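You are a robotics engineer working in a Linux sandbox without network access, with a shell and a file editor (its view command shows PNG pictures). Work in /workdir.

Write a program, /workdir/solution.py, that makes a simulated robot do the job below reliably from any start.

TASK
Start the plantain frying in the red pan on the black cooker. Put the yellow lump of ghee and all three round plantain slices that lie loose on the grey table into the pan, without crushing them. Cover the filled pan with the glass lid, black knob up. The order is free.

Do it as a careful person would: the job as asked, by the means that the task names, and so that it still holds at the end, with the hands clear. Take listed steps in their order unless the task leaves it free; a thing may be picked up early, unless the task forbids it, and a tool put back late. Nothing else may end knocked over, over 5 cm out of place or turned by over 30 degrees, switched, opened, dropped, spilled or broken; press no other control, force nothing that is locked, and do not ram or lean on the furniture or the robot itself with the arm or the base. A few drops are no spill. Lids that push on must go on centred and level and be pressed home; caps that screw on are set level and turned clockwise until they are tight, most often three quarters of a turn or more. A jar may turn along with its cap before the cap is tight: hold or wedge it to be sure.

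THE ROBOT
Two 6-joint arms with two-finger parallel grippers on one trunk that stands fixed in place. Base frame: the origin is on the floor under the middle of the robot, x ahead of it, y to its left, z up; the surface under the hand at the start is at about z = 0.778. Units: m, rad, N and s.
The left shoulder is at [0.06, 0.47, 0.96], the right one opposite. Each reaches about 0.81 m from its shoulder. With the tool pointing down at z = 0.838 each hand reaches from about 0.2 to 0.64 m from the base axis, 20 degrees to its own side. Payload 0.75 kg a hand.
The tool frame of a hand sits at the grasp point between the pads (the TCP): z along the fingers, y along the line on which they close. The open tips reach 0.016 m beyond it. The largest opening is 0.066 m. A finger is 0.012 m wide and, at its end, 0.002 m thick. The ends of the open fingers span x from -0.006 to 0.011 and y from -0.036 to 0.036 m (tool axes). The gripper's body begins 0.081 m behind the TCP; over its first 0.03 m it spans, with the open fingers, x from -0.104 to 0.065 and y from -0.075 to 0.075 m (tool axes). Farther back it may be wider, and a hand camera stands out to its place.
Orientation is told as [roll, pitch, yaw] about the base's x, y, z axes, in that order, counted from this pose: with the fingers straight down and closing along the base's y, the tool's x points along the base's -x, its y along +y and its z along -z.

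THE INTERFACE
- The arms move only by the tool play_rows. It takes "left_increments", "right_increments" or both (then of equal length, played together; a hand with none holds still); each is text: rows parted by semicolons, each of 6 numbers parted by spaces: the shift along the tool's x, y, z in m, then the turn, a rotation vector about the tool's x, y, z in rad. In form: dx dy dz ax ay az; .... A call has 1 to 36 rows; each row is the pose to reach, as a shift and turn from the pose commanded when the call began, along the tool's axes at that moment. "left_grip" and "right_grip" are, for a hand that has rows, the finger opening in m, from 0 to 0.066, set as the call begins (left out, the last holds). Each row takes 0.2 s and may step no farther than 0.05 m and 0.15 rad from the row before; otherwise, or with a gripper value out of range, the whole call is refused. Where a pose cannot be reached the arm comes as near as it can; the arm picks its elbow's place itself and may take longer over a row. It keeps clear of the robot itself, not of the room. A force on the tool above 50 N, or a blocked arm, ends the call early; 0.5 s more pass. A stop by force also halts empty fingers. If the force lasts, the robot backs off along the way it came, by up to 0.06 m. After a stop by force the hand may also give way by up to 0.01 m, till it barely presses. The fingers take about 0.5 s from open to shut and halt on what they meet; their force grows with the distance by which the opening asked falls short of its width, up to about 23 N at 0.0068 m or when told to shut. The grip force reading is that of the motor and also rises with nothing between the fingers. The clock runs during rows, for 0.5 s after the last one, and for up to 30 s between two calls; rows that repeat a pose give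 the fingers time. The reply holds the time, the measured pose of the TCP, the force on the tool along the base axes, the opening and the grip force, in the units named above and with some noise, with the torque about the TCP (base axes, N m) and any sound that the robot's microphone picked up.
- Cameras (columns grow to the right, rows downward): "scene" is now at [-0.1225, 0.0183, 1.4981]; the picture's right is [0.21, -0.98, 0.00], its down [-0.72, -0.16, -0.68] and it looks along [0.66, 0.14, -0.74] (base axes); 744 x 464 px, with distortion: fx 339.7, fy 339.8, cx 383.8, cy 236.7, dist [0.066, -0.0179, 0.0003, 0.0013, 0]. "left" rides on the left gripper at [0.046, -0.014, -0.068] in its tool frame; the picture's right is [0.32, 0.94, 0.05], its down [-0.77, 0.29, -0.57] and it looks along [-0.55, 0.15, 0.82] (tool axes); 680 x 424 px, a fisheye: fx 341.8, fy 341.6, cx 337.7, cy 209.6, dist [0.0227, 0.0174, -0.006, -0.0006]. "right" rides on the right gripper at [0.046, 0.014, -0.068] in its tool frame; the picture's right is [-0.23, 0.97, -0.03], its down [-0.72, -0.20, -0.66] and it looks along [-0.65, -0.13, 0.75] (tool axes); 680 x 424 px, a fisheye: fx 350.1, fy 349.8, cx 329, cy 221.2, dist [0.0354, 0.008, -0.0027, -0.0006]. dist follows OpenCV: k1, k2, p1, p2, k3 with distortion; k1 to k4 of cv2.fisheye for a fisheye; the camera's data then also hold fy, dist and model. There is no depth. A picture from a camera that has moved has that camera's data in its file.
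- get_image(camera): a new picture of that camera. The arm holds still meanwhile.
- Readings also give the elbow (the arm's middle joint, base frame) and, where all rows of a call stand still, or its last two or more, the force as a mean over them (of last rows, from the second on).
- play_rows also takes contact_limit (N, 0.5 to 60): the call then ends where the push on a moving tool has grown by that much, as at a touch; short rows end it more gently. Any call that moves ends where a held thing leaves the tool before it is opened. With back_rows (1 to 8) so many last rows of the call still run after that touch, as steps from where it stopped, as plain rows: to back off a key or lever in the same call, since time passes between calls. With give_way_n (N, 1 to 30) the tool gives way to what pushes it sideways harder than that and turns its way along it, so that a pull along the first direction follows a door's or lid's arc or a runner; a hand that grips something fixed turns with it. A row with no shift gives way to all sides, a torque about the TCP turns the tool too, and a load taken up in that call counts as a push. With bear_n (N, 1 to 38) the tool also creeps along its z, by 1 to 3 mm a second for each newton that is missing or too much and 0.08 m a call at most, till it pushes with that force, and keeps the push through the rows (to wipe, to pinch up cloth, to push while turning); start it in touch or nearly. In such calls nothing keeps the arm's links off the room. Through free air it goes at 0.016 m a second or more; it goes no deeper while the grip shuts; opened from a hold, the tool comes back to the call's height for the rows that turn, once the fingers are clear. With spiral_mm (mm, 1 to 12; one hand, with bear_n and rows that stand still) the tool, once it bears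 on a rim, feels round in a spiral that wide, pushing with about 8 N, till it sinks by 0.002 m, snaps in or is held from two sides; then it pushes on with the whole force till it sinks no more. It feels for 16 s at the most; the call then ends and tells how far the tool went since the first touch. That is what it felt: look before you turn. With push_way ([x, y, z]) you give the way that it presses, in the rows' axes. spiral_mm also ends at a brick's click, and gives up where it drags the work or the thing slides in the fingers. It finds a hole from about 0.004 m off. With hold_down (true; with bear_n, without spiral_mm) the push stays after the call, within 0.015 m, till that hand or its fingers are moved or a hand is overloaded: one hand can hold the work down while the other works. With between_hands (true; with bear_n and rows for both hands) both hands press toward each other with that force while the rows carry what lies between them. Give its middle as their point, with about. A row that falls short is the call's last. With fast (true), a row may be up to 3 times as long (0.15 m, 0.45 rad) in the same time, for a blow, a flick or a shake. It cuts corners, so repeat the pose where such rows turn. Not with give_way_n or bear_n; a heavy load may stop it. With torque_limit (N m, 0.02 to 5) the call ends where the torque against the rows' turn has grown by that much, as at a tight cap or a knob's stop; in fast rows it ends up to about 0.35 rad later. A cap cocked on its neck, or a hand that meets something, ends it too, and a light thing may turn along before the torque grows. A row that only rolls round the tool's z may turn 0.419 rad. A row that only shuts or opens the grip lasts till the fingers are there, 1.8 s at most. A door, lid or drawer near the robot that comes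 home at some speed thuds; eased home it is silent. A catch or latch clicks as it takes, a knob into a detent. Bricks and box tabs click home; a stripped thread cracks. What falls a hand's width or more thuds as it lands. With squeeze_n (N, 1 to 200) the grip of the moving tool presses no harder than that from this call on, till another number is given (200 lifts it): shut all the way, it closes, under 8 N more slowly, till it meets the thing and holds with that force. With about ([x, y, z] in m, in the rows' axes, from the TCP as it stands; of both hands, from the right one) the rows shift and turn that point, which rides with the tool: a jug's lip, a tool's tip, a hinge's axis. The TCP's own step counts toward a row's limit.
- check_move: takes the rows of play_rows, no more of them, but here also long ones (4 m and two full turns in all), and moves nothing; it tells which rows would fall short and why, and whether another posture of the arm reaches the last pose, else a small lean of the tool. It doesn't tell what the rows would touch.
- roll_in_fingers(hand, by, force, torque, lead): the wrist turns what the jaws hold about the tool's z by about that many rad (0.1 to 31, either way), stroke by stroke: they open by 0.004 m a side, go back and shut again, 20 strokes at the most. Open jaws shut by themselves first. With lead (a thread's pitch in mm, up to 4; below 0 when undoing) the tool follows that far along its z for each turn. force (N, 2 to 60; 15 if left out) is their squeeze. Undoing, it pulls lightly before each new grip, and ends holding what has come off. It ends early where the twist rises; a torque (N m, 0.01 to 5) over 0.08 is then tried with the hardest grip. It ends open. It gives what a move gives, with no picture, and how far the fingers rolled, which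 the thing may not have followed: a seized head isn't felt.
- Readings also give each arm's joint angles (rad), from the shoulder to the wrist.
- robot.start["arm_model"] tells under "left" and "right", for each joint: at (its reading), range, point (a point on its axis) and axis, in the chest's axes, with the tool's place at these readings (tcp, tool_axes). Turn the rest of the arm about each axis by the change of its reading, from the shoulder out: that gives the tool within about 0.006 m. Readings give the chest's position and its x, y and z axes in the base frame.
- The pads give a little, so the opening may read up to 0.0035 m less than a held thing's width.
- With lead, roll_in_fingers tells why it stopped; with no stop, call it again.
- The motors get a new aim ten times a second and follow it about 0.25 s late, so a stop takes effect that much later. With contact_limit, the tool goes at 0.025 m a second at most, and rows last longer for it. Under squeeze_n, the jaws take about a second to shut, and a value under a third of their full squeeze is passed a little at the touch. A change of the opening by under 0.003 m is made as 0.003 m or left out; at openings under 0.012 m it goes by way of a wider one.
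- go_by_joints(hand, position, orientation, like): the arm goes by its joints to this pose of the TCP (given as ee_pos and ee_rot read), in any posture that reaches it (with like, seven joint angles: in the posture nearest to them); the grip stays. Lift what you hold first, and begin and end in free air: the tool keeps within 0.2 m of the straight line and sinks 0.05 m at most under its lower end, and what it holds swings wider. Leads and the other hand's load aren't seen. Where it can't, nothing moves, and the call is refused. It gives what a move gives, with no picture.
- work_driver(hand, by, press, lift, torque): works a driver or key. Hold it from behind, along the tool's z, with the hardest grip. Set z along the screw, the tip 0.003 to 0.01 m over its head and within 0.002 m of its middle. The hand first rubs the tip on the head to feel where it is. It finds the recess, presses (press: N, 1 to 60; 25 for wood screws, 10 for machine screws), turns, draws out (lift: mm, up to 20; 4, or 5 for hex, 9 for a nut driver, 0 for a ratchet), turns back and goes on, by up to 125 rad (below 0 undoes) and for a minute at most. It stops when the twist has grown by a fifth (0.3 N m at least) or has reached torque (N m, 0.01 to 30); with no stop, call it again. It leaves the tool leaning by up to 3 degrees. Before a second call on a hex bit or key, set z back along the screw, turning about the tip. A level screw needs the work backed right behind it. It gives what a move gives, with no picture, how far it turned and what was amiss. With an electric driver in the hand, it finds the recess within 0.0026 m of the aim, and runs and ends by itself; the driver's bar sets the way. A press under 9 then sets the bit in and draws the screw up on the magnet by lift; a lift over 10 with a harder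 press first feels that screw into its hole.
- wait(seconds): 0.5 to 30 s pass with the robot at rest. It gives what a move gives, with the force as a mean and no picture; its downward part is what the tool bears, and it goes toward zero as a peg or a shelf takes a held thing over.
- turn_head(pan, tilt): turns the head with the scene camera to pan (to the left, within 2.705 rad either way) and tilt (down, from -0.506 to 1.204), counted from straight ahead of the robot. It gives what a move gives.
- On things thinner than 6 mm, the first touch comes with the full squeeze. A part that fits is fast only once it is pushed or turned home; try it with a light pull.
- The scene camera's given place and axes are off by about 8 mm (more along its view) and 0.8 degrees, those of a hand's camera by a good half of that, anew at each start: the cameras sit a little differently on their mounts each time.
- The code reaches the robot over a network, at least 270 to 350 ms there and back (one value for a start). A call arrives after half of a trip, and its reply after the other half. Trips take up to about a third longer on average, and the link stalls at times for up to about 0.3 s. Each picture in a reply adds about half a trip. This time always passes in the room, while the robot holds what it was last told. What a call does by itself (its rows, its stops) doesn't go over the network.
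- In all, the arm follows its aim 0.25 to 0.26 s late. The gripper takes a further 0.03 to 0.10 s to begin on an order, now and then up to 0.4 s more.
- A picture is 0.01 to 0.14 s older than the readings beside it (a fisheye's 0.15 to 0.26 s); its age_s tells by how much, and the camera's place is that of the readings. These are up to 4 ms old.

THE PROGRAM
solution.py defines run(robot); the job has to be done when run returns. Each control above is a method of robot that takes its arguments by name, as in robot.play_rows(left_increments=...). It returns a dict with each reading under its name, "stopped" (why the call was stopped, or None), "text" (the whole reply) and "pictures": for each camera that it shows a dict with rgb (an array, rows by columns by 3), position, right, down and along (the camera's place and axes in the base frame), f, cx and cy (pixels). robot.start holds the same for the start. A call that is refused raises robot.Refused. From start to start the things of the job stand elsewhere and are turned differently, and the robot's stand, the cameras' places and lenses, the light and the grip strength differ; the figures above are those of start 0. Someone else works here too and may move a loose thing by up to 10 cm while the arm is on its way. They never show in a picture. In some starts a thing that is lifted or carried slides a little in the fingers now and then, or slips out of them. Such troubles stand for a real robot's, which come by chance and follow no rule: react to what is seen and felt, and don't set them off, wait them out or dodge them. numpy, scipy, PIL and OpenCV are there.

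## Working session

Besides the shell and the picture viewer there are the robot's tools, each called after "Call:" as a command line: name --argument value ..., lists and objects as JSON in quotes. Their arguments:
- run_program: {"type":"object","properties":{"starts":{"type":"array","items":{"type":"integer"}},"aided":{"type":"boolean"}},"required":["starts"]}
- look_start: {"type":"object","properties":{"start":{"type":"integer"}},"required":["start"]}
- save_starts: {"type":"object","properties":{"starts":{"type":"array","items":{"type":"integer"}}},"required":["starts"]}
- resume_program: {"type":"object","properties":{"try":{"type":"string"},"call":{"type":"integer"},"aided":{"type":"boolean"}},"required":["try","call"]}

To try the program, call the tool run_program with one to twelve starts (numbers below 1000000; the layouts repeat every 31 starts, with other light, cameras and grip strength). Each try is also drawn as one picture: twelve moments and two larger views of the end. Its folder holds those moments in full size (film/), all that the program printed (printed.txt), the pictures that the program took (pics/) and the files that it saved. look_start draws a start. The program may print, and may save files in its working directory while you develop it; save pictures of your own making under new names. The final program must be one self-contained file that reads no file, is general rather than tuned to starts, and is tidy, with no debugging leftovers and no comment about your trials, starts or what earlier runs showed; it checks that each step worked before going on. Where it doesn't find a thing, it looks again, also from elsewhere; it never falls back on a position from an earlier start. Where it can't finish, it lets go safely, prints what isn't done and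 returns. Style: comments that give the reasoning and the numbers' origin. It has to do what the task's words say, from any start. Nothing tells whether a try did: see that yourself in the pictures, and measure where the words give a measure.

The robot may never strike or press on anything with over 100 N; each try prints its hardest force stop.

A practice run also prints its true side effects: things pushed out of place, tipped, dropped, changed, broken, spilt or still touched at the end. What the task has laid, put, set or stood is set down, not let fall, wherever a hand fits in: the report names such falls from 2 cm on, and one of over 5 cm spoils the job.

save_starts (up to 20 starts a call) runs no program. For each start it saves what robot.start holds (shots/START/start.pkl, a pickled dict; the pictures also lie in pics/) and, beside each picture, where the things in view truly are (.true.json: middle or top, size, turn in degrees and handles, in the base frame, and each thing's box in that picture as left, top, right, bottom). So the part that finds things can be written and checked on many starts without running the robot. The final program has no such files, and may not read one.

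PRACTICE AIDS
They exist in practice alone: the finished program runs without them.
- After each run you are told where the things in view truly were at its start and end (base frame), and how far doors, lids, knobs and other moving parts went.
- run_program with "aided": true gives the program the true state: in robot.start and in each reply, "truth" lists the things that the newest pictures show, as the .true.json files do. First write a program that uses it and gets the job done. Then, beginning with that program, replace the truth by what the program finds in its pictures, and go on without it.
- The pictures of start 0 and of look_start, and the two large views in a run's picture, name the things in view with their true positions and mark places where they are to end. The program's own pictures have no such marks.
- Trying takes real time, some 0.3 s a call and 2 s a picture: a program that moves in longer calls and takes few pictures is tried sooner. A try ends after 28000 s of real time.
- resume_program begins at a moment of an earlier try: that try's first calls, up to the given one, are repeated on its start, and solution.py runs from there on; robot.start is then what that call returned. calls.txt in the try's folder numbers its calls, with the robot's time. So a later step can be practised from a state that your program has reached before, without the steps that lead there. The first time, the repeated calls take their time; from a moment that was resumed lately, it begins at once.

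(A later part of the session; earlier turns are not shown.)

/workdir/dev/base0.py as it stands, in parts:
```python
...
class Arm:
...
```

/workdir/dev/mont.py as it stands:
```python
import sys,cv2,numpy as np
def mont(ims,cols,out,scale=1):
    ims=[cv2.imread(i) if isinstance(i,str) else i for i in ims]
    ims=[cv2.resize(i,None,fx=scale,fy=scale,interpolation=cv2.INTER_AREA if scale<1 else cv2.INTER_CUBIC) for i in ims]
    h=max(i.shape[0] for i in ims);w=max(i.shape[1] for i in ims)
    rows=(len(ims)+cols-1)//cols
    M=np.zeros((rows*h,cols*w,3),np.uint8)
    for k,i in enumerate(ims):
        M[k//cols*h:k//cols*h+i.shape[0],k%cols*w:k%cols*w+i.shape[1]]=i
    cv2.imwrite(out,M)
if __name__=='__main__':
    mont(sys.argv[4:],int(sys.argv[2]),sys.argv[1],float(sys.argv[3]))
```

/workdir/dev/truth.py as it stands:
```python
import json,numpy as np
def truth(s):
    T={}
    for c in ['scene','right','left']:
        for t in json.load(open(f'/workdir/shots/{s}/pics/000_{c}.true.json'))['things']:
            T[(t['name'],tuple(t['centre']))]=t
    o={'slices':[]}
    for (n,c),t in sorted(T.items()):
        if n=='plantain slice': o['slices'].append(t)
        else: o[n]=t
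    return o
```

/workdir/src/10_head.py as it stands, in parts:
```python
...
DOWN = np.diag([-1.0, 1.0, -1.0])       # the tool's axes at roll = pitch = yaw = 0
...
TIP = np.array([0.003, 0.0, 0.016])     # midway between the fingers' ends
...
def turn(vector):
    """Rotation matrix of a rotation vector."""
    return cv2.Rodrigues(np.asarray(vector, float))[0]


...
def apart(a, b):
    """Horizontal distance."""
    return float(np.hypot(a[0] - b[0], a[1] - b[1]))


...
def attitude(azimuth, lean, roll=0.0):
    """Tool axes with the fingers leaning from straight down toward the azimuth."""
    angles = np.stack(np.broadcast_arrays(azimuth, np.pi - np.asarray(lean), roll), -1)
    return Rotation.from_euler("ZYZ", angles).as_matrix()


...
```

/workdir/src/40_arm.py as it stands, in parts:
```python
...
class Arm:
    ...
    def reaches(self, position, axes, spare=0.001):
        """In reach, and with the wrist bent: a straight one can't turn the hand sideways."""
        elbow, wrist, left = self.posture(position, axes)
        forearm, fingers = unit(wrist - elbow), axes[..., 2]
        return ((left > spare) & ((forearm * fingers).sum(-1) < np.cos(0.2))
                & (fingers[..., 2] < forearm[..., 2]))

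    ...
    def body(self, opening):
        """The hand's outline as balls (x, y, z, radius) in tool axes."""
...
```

View /workdir/start0/pics/000_scene.png

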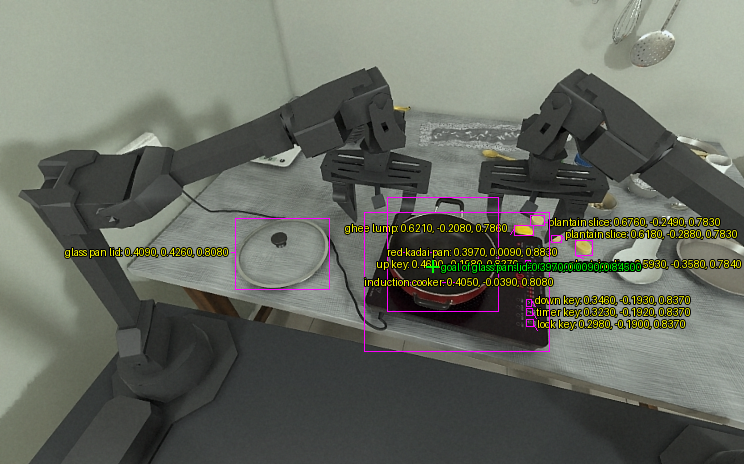

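```bash
cd /workdir && cat dev/b4.py dev/a4.py dev/a5.py; python - <<'E'
import pickle,sys
sys.path.insert(0,'dev')
from mont import mont
L=pickle.load(open('runs/007_start3/log.pkl','rb'))
ims=[]
for r in L[1:]:
    for c,p in r['pictures'].items(): ims.append(p['rgb'][...,::-1].copy())
mont(ims,3,'dev/m1.png',0.8)
print(L[2].keys()); print({k:v for k,v in L[2]['pictures']['right'].items() if k!='rgb'}); print(L[0]['arm_model']['right'])
print(L[2]['truth'])
E
```

```text
from b3 import *
OUT=pickle.load(open('dev/obs.pkl','rb'))
def screws(model,q,chest):
    R=np.eye(3);t=np.zeros(3);o=[]
    for a,p,q0,qq in zip(model['axis'],model['point'],model['at'],q):
        if not any(a):continue
        a=R@unit(np.array(a));p=R@p+t;o.append((a,p+chest));W=turn(a*(qq-q0));R=W@R;t=W@(t-p)+p
    return o
res={}
for name in ['toolrot+t','azrot+t','joints','joints+toolrot+t','toolrot+azrot+t']:
  tot=[]
  for s in [1,2,3,5,7,14,16,20]:
    T=truth(s);ck=T['induction cooker'];z0=ck['foot_top_z'][0];am=pickle.load(open(f'shots/{s}/start.pkl','rb'))['arm_model']['right']
    F=np.array([T['ghee lump']['centre']]+[t['centre'] for t in T['slices']]);yaw=np.radians(ck['yaw'])
    m,O=OUT[s,'right'];V=[]
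    for d,obs in O:
        v=View.__new__(View);v.__dict__.update(d);v.obs=obs;p,R=v.tool
        J=np.array([np.r_[a,np.cross(a,p-c)] for a,c in screws(am,v.joints,[0,0,.96])]).T
        Z=np.zeros((3,3));A=turn([0,0,v.joints[0]]);parts={'toolrot':np.r_[R,Z]*.05,'azrot':np.r_[A,Z]*.05,'t':np.r_[Z,A]*.008,'joints':J*.03}
        v.B=np.hstack([parts[k] for k in name.split('+')]);V.append(v)
    n=V[0].B.shape[1]
    def f(x):
        cor=np.r_[np.array(ck['centre'])+(.155+x[0]*.003)*heading(yaw)+(.1915+x[1]*.003)*heading(yaw-np.pi/2)+[0,0,.03],yaw];pan=np.r_[T['red kadai pan']['centre'][:2],z0+.14+x[2]*.01,.115+x[3]*.005]
        o=[x]
        for v in V:
            place(v,m,v.B@x[4:])
            for k,ry,i in v.obs:
                r=curve_res(v,k,ry,F[i] if k=='pt' else pan if k=='ring' else cor);o.append(r/(1+r@r/50)**.25)
        return np.concatenate(o)
    r=least_squares(f,np.zeros(4+n));tot.append(r.cost);f(r.x)
    if name=='joints+toolrot+t':
        print(s,r.x[:4]*[3,3,10,5],np.degrees(r.x[4:10]*.03),np.degrees(r.x[10:13]*.05),r.x[13:]*8)
        for v in (V[0],V[3],V[4]): e=v.B@r.x[4:];print('     ',np.degrees(e[:3]),e[3:]*1000,end='')
        print()
  print(name,np.array(tot))
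from geo import *
from truth import truth
def hand(w):
    P=[]
    for z,x,t in [(-.014,.015,.016),(-.026,.019,.02),(-.038,.023,.024),(-.048,.028,.025),(-.06,.021,.026)]:
        for sy in(-1,1):
            for sx in (-1,1):
                for y in (w/2+t*.1,w/2+t): P.append([sx*x,sy*y,z,0])
    for y in np.linspace(-.075,.075,11):
        for x in(-.021,.021):
            for z in(-.07,-.094): P.append([x,y,z,0])
    P.append([.056,.015,-.077,.012]);P.append([.038,.01,-.08,.006])
    return np.array(P)
def reach(W):
    d=W-[.06,-.47,.96];r=np.hypot(d[...,0],d[...,1]);e=np.radians(8.8)
    return .3-np.hypot(r-.3059*np.cos(e),d[...,2]-.3059*np.sin(e))
G=np.array([(a,t,r) for a in range(-10,91,2) for t in range(0,60,1) for r in (0,)]);RR=np.array([ori(*np.radians(g)) for g in G])
for s in range(31):
    T=truth(s);c=T['induction cooker'];z0=c['foot_top_z'][0];Rc=rot([0,0,np.radians(c['yaw'])])
    print(s,end=' ')
    for it,w,h in [(T['ghee lump'],.066,.001),(T['ghee lump'],.06,.005),(T['ghee lump'],0,.007),(T['slices'][2],.055,.001)]:
        tip=np.array([*it['centre'][:2],z0+h]);H=hand(w)
        p=tip-RR@[.005,0,.016]
        if it['name'][0]=='p': p[:,:2]-=.003*np.c_[np.cos(np.radians(G[:,0])),np.sin(np.radians(G[:,0]))]
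        ok=reach(p-RR@[.003,0,.1997])>0.002
        X=np.einsum('nij,kj->nki',RR,H[:,:3])+p[:,None]
        q=abs((X-c['centre'])@Rc)-np.array(c['size'])/2
        d=np.linalg.norm(q.clip(0),axis=2)+q.max(2).clip(None,0)-H[:,3]
        d=np.minimum(d,(X[...,2]-z0-H[:,3])+(H[:,3]==0)).min(1)
        d[~ok]=-1;i=d.argmax()
        print('r %.3f az %d best'%(np.hypot(tip[0]-.06,tip[1]+.47),np.degrees(np.arctan2(tip[1]+.47,tip[0]-.06))),G[i][:2],'%4d'%(1000*d[i]),end=' | ')
    print()
from geo import *
from truth import truth
def hand(w):
    P=[]
    for z,x,t in [(-.014,.015,.016),(-.026,.019,.02),(-.038,.023,.024),(-.048,.028,.025),(-.06,.021,.026)]:
        for sy in(-1,1):
            for sx in (-1,1):
                for y in (w/2+t*.1,w/2+t): P.append([sx*x,sy*y,z,0])
    for y in np.linspace(-.075,.075,11):
        for x in(-.021,.021):
            for z in(-.07,-.094): P.append([x,y,z,0])
    P.append([.056,.015,-.077,.012]);P.append([.038,.01,-.08,.006])
    return np.array(P)
def reach(W):
    d=W-[.06,-.47,.96];r=np.hypot(d[...,0],d[...,1]);e=np.radians(8.8)
    return .3-np.hypot(r-.3059*np.cos(e),d[...,2]-.3059*np.sin(e))

G=np.array([(a,t,r) for a in range(-10,91,4) for t in range(0,60,2) for r in range(-90,91,10)]);RR=np.array([ori(*np.radians(g)) for g in G])
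for s in [0,1,2,4,13,23,6,28,8,21,3,16,14]:
    T=truth(s);c=T['induction cooker'];z0=c['foot_top_z'][0];Rc=rot([0,0,np.radians(c['yaw'])])
    print(s,end=' ')
    for it,w,h,slope,off,amax in [(T['ghee lump'],.06,.004,.12,.006,50),(T['ghee lump'],.06,.004,.12,0.003,90),(T['ghee lump'],0,.016,1,0,50),(T['ghee lump'],0,.016,1,0,90),(T['slices'][2],0,.009,1,-.012,90)]:
        tip=np.array([*it['centre'][:2],z0+h]);H=hand(w)
        p=tip-RR@[.005,0,.016]
        p[:,:2]+=off*np.c_[np.cos(np.radians(G[:,0])),np.sin(np.radians(G[:,0]))]
        ok=(reach(p-RR@[.003,0,.1997])>0.002)&(abs(RR[:,2,1])<slope)&(G[:,0]<=amax)
        X=np.einsum('nij,kj->nki',RR,H[:,:3])+p[:,None]
        q=abs((X-c['centre'])@Rc)-np.array(c['size'])/2
        d=np.linalg.norm(q.clip(0),axis=2)+q.max(2).clip(None,0)-H[:,3]
        d=np.minimum(d,(X[...,2]-z0-H[:,3])+(H[:,2]>-.04)).min(1)
        d[~ok]=-1;i=d.argmax()
        print(G[i],'%4d'%(1000*d[i]),end=' | ')
    print()
dict_keys(['stopped', 'text', 'clock', 'left_ee_pos', 'left_ee_rot', 'left_force', 'left_mean force', 'left_ft_torque', 'left_gripper_width', 'left_grasp_force', 'left_joint angles', 'left_elbow', 'right_ee_pos', 'right_ee_rot', 'right_force', 'right_mean force', 'right_ft_torque', 'right_gripper_width', 'right_grasp_force', 'right_joint angles', 'right_elbow', 'chest position', 'chest axes', 'head pan, tilt', 'truth', 'pictures', 'taken', 'tag'])
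{'position': array([ 0.4688, -0.2559,  1.1235]), 'right': array([-0.2387,  0.9665,  0.094 ]), 'down': array([0.7197, 0.1111, 0.6854]), 'along': array([ 0.652 ,  0.2312, -0.7221]), 'f': 352.9, 'cx': 333.9, 'cy': 206.9, 'fy': 352.7, 'dist': array([0.0481, 0.0223, 0.0023, 0.0005]), 'model': 'fisheye', 'age_s': 0.22}
{'at': [1.05366, 0.32707, 0.0, 0.94422, 0.00105, 1.88356, 1.05261], 'range': [[-3.05433, 3.05433], [-1.81514, 1.22173], [0.0, 0.0], [0.03491, 3.10669], [-3.05433, 3.05433], [-1.8326, 2.19911], [-3.05433, 3.05433]], 'point': [[0.06, -0.47, -0.048], [0.06, -0.47, 0.0], [0.06, -0.47, 0.0], [0.1355, -0.3372, 0.265], [0.23, -0.1711, 0.324], [0.2772, -0.0881, 0.3535], [0.2765, -0.0892, 0.2488]], 'axis': [[0.0, 0.0, 1.0], [-0.8692, 0.4944, 0.0], [0.0, 0.0, 0.0], [-0.8692, 0.4944, 0.0], [0.4724, 0.8305, 0.2951], [-0.8694, 0.4941, 0.001], [-0.0075, -0.011, -0.9999]], 'slides': [False, False, False, False, False, False, False], 'tcp': [0.2758, -0.0903, 0.1538], 'tool_axes': [[-1.0, -0.0005, 0.0067], [-0.0005, 0.9999, -0.011], [-0.0067, -0.011, -0.9999]]}
[{'name': 'ghee lump', 'centre': [0.671, -0.109, 0.784], 'corners': [[0.69, -0.111, 0.784], [0.674, -0.084, 0.784], [0.651, -0.115, 0.784], [0.668, -0.134, 0.784]], 'top_z': 0.792}, {'name': 'red kadai pan', 'centre': [0.456, 0.024, 0.881], 'size': [0.326, 0.242, 0.092], 'yaw': -179.0, 'tilt': 0, 'foot_top_z': [0.835, 0.927], 'handles': [[0.609, 0.02, 0.917], [0.302, 0.028, 0.917]]}, {'name': 'plantain slice', 'centre': [0.662, -0.189, 0.78], 'corners': [[0.679, -0.182, 0.78], [0.656, -0.17, 0.785], [0.646, -0.195, 0.776], [0.668, -0.206, 0.776]], 'top_z': 0.785}, {'name': 'plantain slice', 'centre': [0.632, -0.257, 0.782], 'corners': [[0.647, -0.269, 0.782], [0.646, -0.242, 0.788], [0.623, -0.242, 0.779], [0.619, -0.272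, 0.776]], 'top_z': 0.789}, {'name': 'plantain slice', 'centre': [0.723, -0.154, 0.781], 'corners': [[0.737, -0.164, 0.781], [0.733, -0.14, 0.781], [0.709, -0.145, 0.781], [0.713, -0.168, 0.776]], 'top_z': 0.786}, {'name': 'glass pan lid', 'centre': [0.51, 0.547, 0.806], 'size': [0.248, 0.248, 0.061], 'yaw': 55.0, 'tilt': 0, 'foot_top_z': [0.775, 0.836], 'handles': [[0.51, 0.547, 0.829]]}, {'name': 'power key', 'centre': [0.56, -0.093, 0.835], 'handles': [[0.56, -0.093, 0.836]], 'moves': 'slides', 'axis': [0.0, 0.0, -1.0], 'now': -0.0, 'shut_open': [0.0, 0.001]}, {'name': 'menu key', 'centre': [0.534, -0.09, 0.835], 'handles': [[0.534, -0.09, 0.836]], 'moves': 'slides', 'axis': [0.0, 0.0, -1.0], 'now': -0.0, 'shut_open': [0.0, 0.001]}, {'name': 'up key', 'centre': [0.511, -0.087, 0.835], 'handles': [[0.511, -0.087, 0.836]], 'moves': 'slides', 'axis': [0.0, 0.0, -1.0], 'now': -0.0, 'shut_open': [0.0, 0.001]}, {'name': 'down key', 'centre': [0.397, -0.075, 0.835], 'handles': [[0.397, -0.075, 0.836]], 'moves': 'slides', 'axis': [0.0, 0.0, -1.0], 'now': -0.0, 'shut_open': [0.0, 0.001]}, {'name': 'spoon rest', 'centre': [0.648, -0.389, 0.789], 'size': [0.208, 0.093, 0.026], 'yaw': 155.0, 'tilt': 0, 'foot_top_z': [0.775, 0.802]}, {'name': 'timer key', 'centre': [0.374, -0.072, 0.835], 'handles': [[0.374, -0.072, 0.836]], 'moves': 'slides', 'axis': [0.0, 0.0, -1.0], 'now': -0.0, 'shut_open': [0.0, 0.001]}, {'name': 'lock key', 'centre': [0.35, -0.069, 0.835], 'handles': [[0.35, -0.069, 0.836]], 'moves': 'slides', 'axis': [0.0, 0.0, -1.0], 'now': -0.0, 'shut_open': [0.0, 0.001]}, {'name': 'cashew bowl', 'centre': [0.81, -0.352, 0.796], 'size': [0.096, 0.094, 0.041], 'yaw': -98.0, 'tilt': 0, 'foot_top_z': [0.775, 0.816]}, {'name': 'cashew', 'centre': [0.812, -0.331, 0.784], 'size':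 [0.014, 0.023, 0.009], 'yaw': 99.0, 'tilt': 2, 'foot_top_z': [0.779, 0.788]}, {'name': 'cashew', 'centre': [0.809, -0.345, 0.784], 'size': [0.014, 0.023, 0.009], 'yaw': 128.0, 'tilt': 4, 'foot_top_z': [0.778, 0.789]}]
```

View /workdir/dev/m1.png

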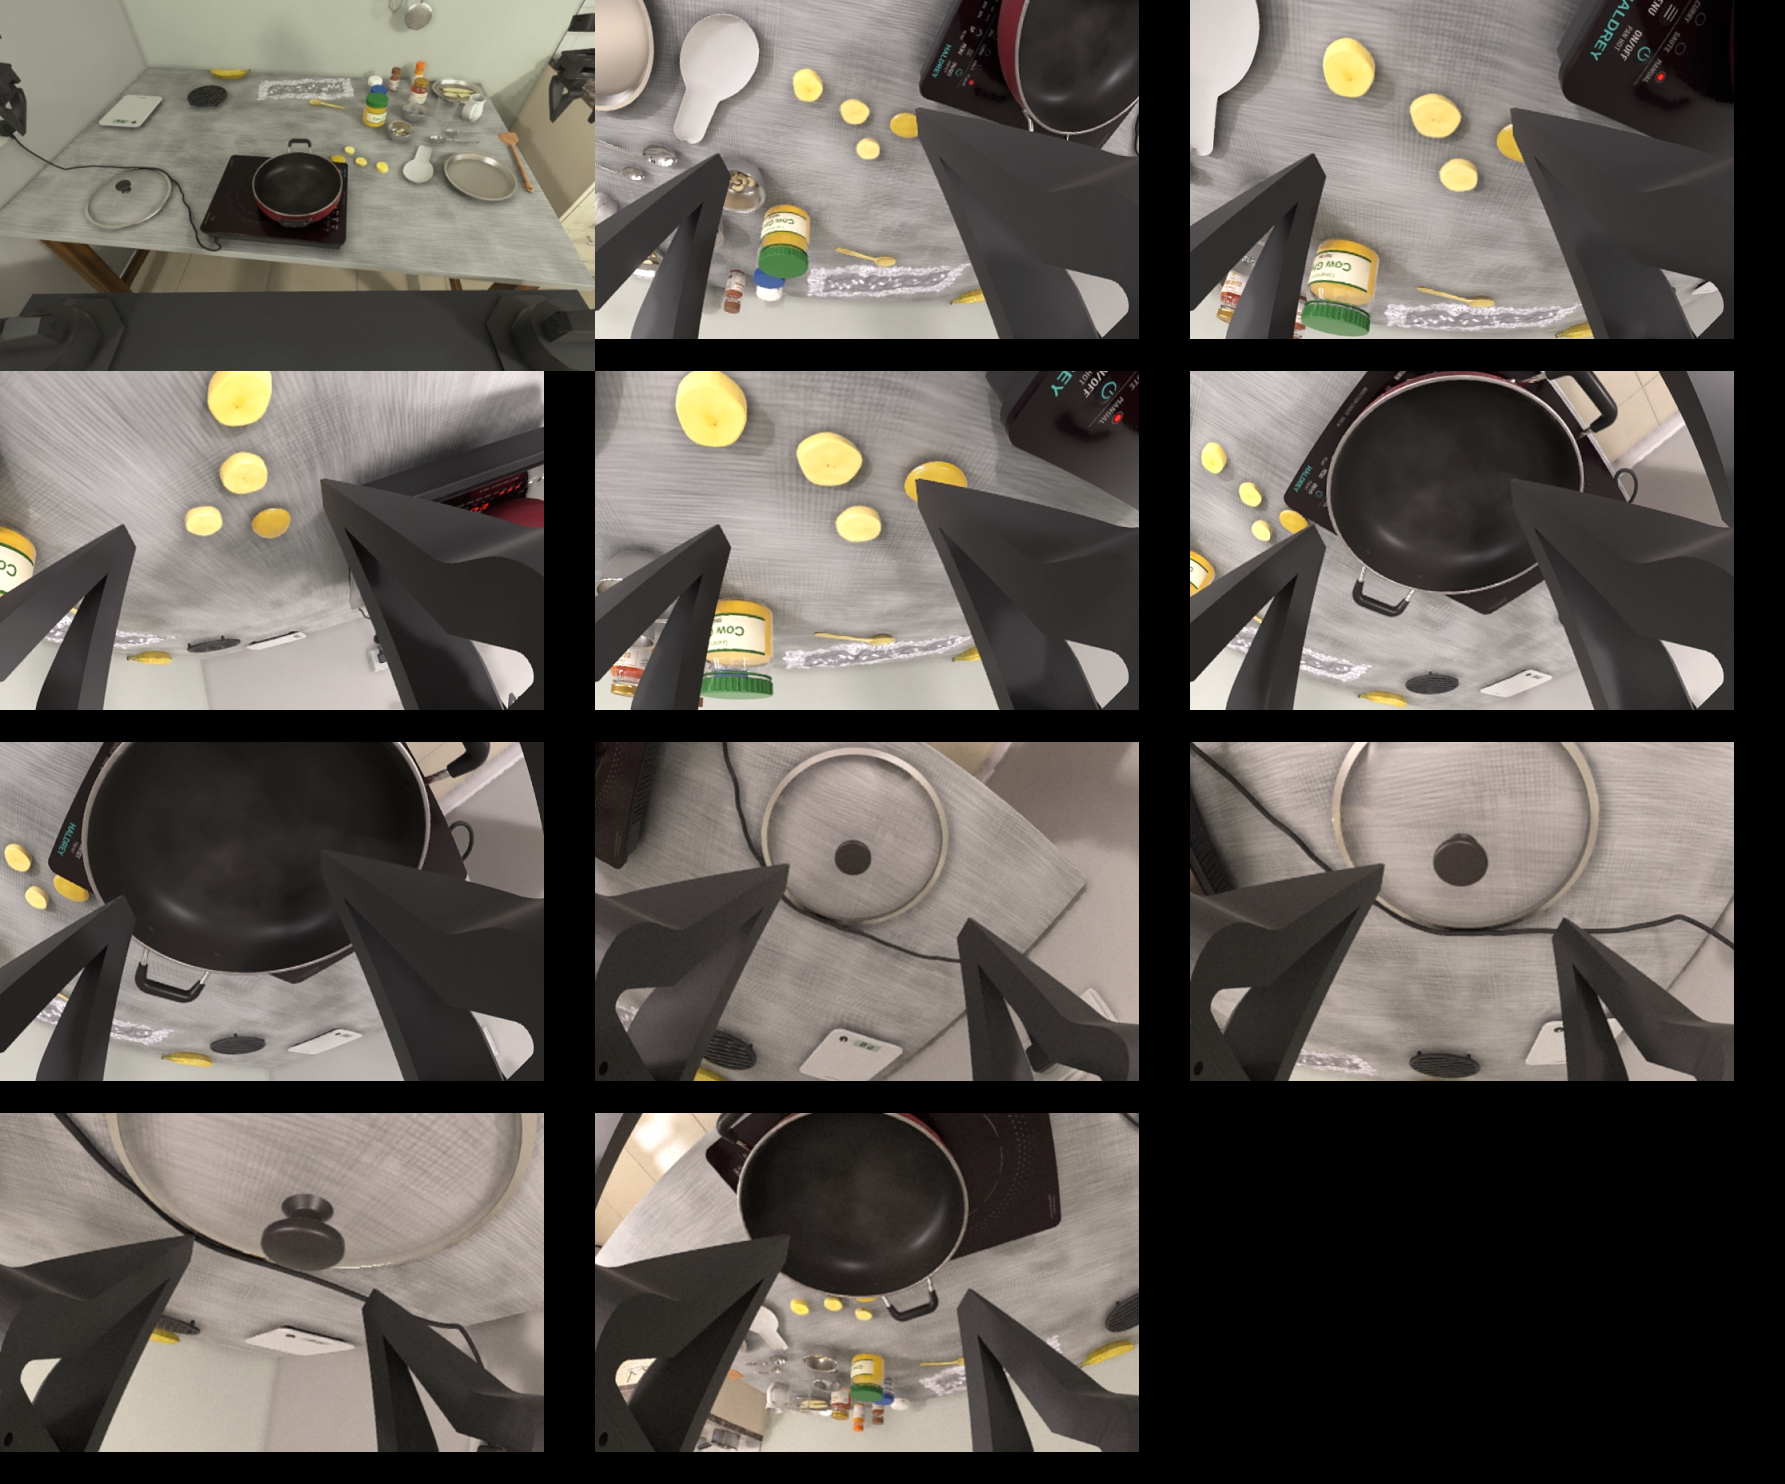

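```bash
cd /workdir && cat dev/b1.py dev/b2.py; cat > dev/c1.py <<'E'
import sys,glob,pickle,time,os,types
sys.path.insert(0,'/workdir/dev')
from truth import truth
for f in sorted(glob.glob('src/[1-4]*.py')): exec(open(f).read())
np.set_printoptions(precision=3,suppress=True,linewidth=200)
print(abs(attitude(.3,.5,.2)-turn([0,0,.3])@turn([0,-.5,0])@DOWN@turn([0,0,.2])).max())
G=np.array([(a,t,r) for a in range(-10,101,3) for t in range(0,60,2) for r in range(-20,21,4)]);RR=attitude(*np.radians(G).T)
keep=abs(RR[:,2,1])<.12;G=G[keep];RR=RR[keep]
for s in range(31):
    st=pickle.load(open(f'shots/{s}/start.pkl','rb'));job=types.SimpleNamespace(reading=st);A=Arm(job,'right');Lf=Arm(job,'left')
    T=truth(s);c=T['induction cooker'];z0=c['foot_top_z'][0];Rc=turn([0,0,np.radians(c['yaw'])]);g=T['ghee lump']
    print('%2d r %.3f (L %.3f) panyaw %4d'%(s,apart(g['centre'],A.shoulder),apart(g['centre'],Lf.shoulder),T['red kadai pan']['yaw']),end=' ')
    for off in (0.003,-.004,-.010,-.016):
        tip=np.array([*g['centre'][:2],z0+.008]);H=A.body(.058)
        p=tip-RR@TIP
        p[:,:2]+=off*np.c_[np.cos(np.radians(G[:,0])),np.sin(np.radians(G[:,0]))]
        ok=A.reaches(p,RR,.003)
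        X=np.einsum('nij,kj->nki',RR,H[:,:3])+p[:,None]
        q=abs((X-c['centre'])@Rc)-np.array(c['size'])/2
        d=np.linalg.norm(q.clip(0),axis=2)+q.max(2).clip(None,0)-H[:,3]
        d=np.minimum(d,(X[...,2]-z0-H[:,3])+(H[:,2]>-.04)).min(1)
        d[~ok]=-1;i=d.argmax()
        print('%-14s'%G[i],'%5d'%(1000*d[i]),end=' | ')
    print()
E
python dev/c1.py
```

```text
import sys,glob,pickle,time
sys.path.insert(0,'/workdir/dev')
from truth import truth
from mont import mont
for f in ['src/10_head.py','src/20_view.py']: exec(open(f).read())
np.set_printoptions(precision=3,suppress=True,linewidth=200)
ims=[]
for s in [1,2,3,5,7,14,16,20]:
    L=pickle.load(open(f'runs/007_start{s}/log.pkl','rb'));T=truth(s);z0=T['induction cooker']['foot_top_z'][0]
    F=np.array([T['ghee lump']['centre']]+[t['centre'] for t in T['slices']])
    print('==',s)
    for i in (1,2,6,8,9,11):
        c,p=list(L[i]['pictures'].items())[0];v=View(c,p,L[i])
        if i in(1,2):
            print(' ',i,' '.join('%s%s%.2f:%d/%d'%('' if np.linalg.norm(F-b.centre,axis=1).min()<.06 else 'X',b.kind[0],b.depth,b.short*1e3,b.long*1e3) for b in find_food(v,z0) if b.centre[0]<.95))
        if i in(1,6,11):
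            cen,r=search_ring(v,np.array([.45,0,z0+.14]),PAN_RADIUS*np.linspace(.9,1.1,9),.2)
            P=trace_ring(v,cen,r,.01);cen,r=fit_circle(P);print('  pan',(cen-T['red kadai pan']['centre'])[:2],'%.4f'%r,len(P),end='')
        if i in(1,8,9):
            for k,w in find_knobs(v,z0+.055): print('  knob',(k-T['glass pan lid']['centre'])[:2],'%.3f'%w,end='')
        if i in(1,11):print()
import sys,glob,pickle,time,os
sys.path.insert(0,'/workdir/dev')
from truth import truth
from mont import mont
for f in ['src/10_head.py','src/20_view.py']: exec(open(f).read())
ims=[]
for s in sorted(map(int,os.listdir('shots'))):
    d=pickle.load(open(f'shots/{s}/start.pkl','rb'));T=truth(s);z0=T['induction cooker']['foot_top_z'][0]
    F=np.array([T['ghee lump']['centre']]+[t['centre'] for t in T['slices']])
    v=View('right',d['pictures']['right'],d)
    g=level_grid(F.mean(0)+[.06,0,0],.2,.003)
    rgb=cv2.GaussianBlur(v.rgb,(0,0),1.0);br=rgb[...,:2].mean(2);y=(br-rgb[...,2])/np.maximum(br,.7)
    Y=v.sample(y,g);q=np.digitize(Y,[.06,.1,.14,.2,.3,.5]);pal=np.array([[0,0,0],[90,0,0],[255,0,0],[0,160,0],[0,255,255],[0,128,255],[0,0,255]],np.uint8)
    ims.append(np.hstack([(v.sample(v.rgb,g)*150).clip(0,255).astype(np.uint8)[...,::-1],pal[q]]))
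mont(ims,6,'dev/m1.png',.9)
4.440892098500626e-16
 0 r 0.619 (L 0.880) panyaw -179 [ 2  8 20]        23 | [98 34 12]        24 | [98 34 12]        25 | [98 34 12]        26 | 
 1 r 0.637 (L 0.884) panyaw    4 [89 46  4]        16 | [92 44  8]        20 | [92 38  8]        21 | [92 34 12]        22 | 
 2 r 0.658 (L 0.819) panyaw  -33 [89 50  4]        15 | [89 46  4]        16 | [89 48  8]        18 | [89 44  8]        19 | 
 3 r 0.710 (L 0.842) panyaw -179 [65 48 -8]         5 | [68 50  0]         6 | [71 52  4]        10 | [71 52  8]        12 | 
 4 r 0.656 (L 0.876) panyaw   96 [83 50  0]        13 | [83 40  0]        14 | [86 46  4]        17 | [86 46  8]        19 | 
 5 r 0.635 (L 0.891) panyaw  -14 [89 46  4]        17 | [89 48  8]        18 | [89 44  8]        21 | [89 36  8]        21 | 
 6 r 0.683 (L 0.910) panyaw   30 [71 52 -4]         7 | [71 42 -4]         7 | [74 50  4]         9 | [74 44  4]        12 | 
 7 r 0.619 (L 0.869) panyaw -124 [98 46  8]        24 | [98 44  8]        25 | [98 44  8]        26 | [98 44  8]        28 | 
 8 r 0.694 (L 0.866) panyaw -101 [71 50 -4]        10 | [71 46  0]        11 | [74 50  4]        14 | [74 50  8]        15 | 
 9 r 0.660 (L 0.844) panyaw   83 [86 50  4]        14 | [86 48  4]        16 | [86 48  8]        17 | [86 44  8]        19 | 
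10 r 0.635 (L 0.817) panyaw    3 [95 46  8]        19 | [95 42  8]        22 | [98 44  8]        23 | [98 34 12]        25 | 
11 r 0.657 (L 0.886) panyaw   65 [80 42  0]        15 | [83 42  4]        18 | [83 44  8]        20 | [83 40  8]        21 | 
12 r 0.659 (L 0.873) panyaw   97 [83 48  0]        11 | [83 42  0]        11 | [83 36  0]        13 | [83 38  4]        14 | 
13 r 0.662 (L 0.912) panyaw  158 [77 42 -8]         6 | [ 8 18 20]         9 | [17 16 20]        11 | [23 14 20]        14 | 
14 r 0.723 (L 0.907) panyaw -107 [38 40  8]        -6 | [59 58 -8]        -8 | [62 56 -4]        -2 | [62 50 -8]        -3 | 
15 r 0.595 (L 0.883) panyaw -118 [-4  2 16]        30 | [-1  0 16]        30 | [ 2  0 16]        28 | [-10   0  -8]     27 | 
16 r 0.717 (L 0.805) panyaw -144 [68 58 -8]        -3 | [68 50 -8]         1 | [71 52 -4]         0 | [71 50  0]         2 | 
17 r 0.667 (L 0.837) panyaw  -90 [83 50  0]        11 | [83 44  0]        11 | [83 38  0]        12 | [86 48  8]        16 | 
18 r 0.676 (L 0.919) panyaw   74 [74 50 -4]         9 | [74 46  0]        10 | [74 44  0]        11 | [77 50  8]        13 | 
19 r 0.825 (L 0.939) panyaw -120 [-10   0 -20]  -1000 | [-10   0 -20]  -1000 | [-10   0 -20]  -1000 | [-10   0 -20]  -1000 | 
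20 r 0.605 (L 0.955) panyaw  -81 [-4  4 20]        27 | [ 8  2 20]        27 | [ 2  2 20]        27 | [-10   0  -4]     29 | 
21 r 0.702 (L 0.887) panyaw  167 [68 54 -4]         6 | [68 48  0]         7 | [71 54  8]         8 | [71 52  8]        12 | 
22 r 0.643 (L 0.968) panyaw  164 [80 40  0]        14 | [80 46  4]        15 | [80 38  4]        16 | [80 44  8]        18 | 
23 r 0.673 (L 0.899) panyaw  -67 [77 54 -4]         5 | [77 46 -4]         6 | [77 42 -4]         6 | [77 42  0]         8 | 
24 r 0.614 (L 0.895) panyaw   80 [98 44  8]        23 | [98 34 12]        24 | [98 34 12]        26 | [14  2 16]        27 | 
25 r 0.630 (L 0.894) panyaw   87 [92 46  8]        23 | [92 44  8]        23 | [92 34 12]        25 | [92 34 12]        26 | 
26 r 0.659 (L 0.868) panyaw    1 [83 40 -4]        12 | [83 44  0]        13 | [86 48  4]        15 | [86 48  8]        18 | 
27 r 0.627 (L 0.938) panyaw  146 [89 38  4]        19 | [ 2  8 20]        21 | [11  6 20]        23 | [17  6 20]        23 | 
28 r 0.686 (L 0.890) panyaw  115 [74 54 -8]         3 | [74 46 -4]         5 | [74 46 -4]         3 | [77 52  4]         7 | 
29 r 0.614 (L 0.885) panyaw  -85 [-1  8 20]        25 | [98 34 12]        25 | [98 34 12]        27 | [98 44  8]        28 | 
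30 r 0.653 (L 0.911) panyaw    2 [83 52  0]        12 | [ 5 16 20]        14 | [17 14 20]        17 | [23 12 20]        18 | 
```

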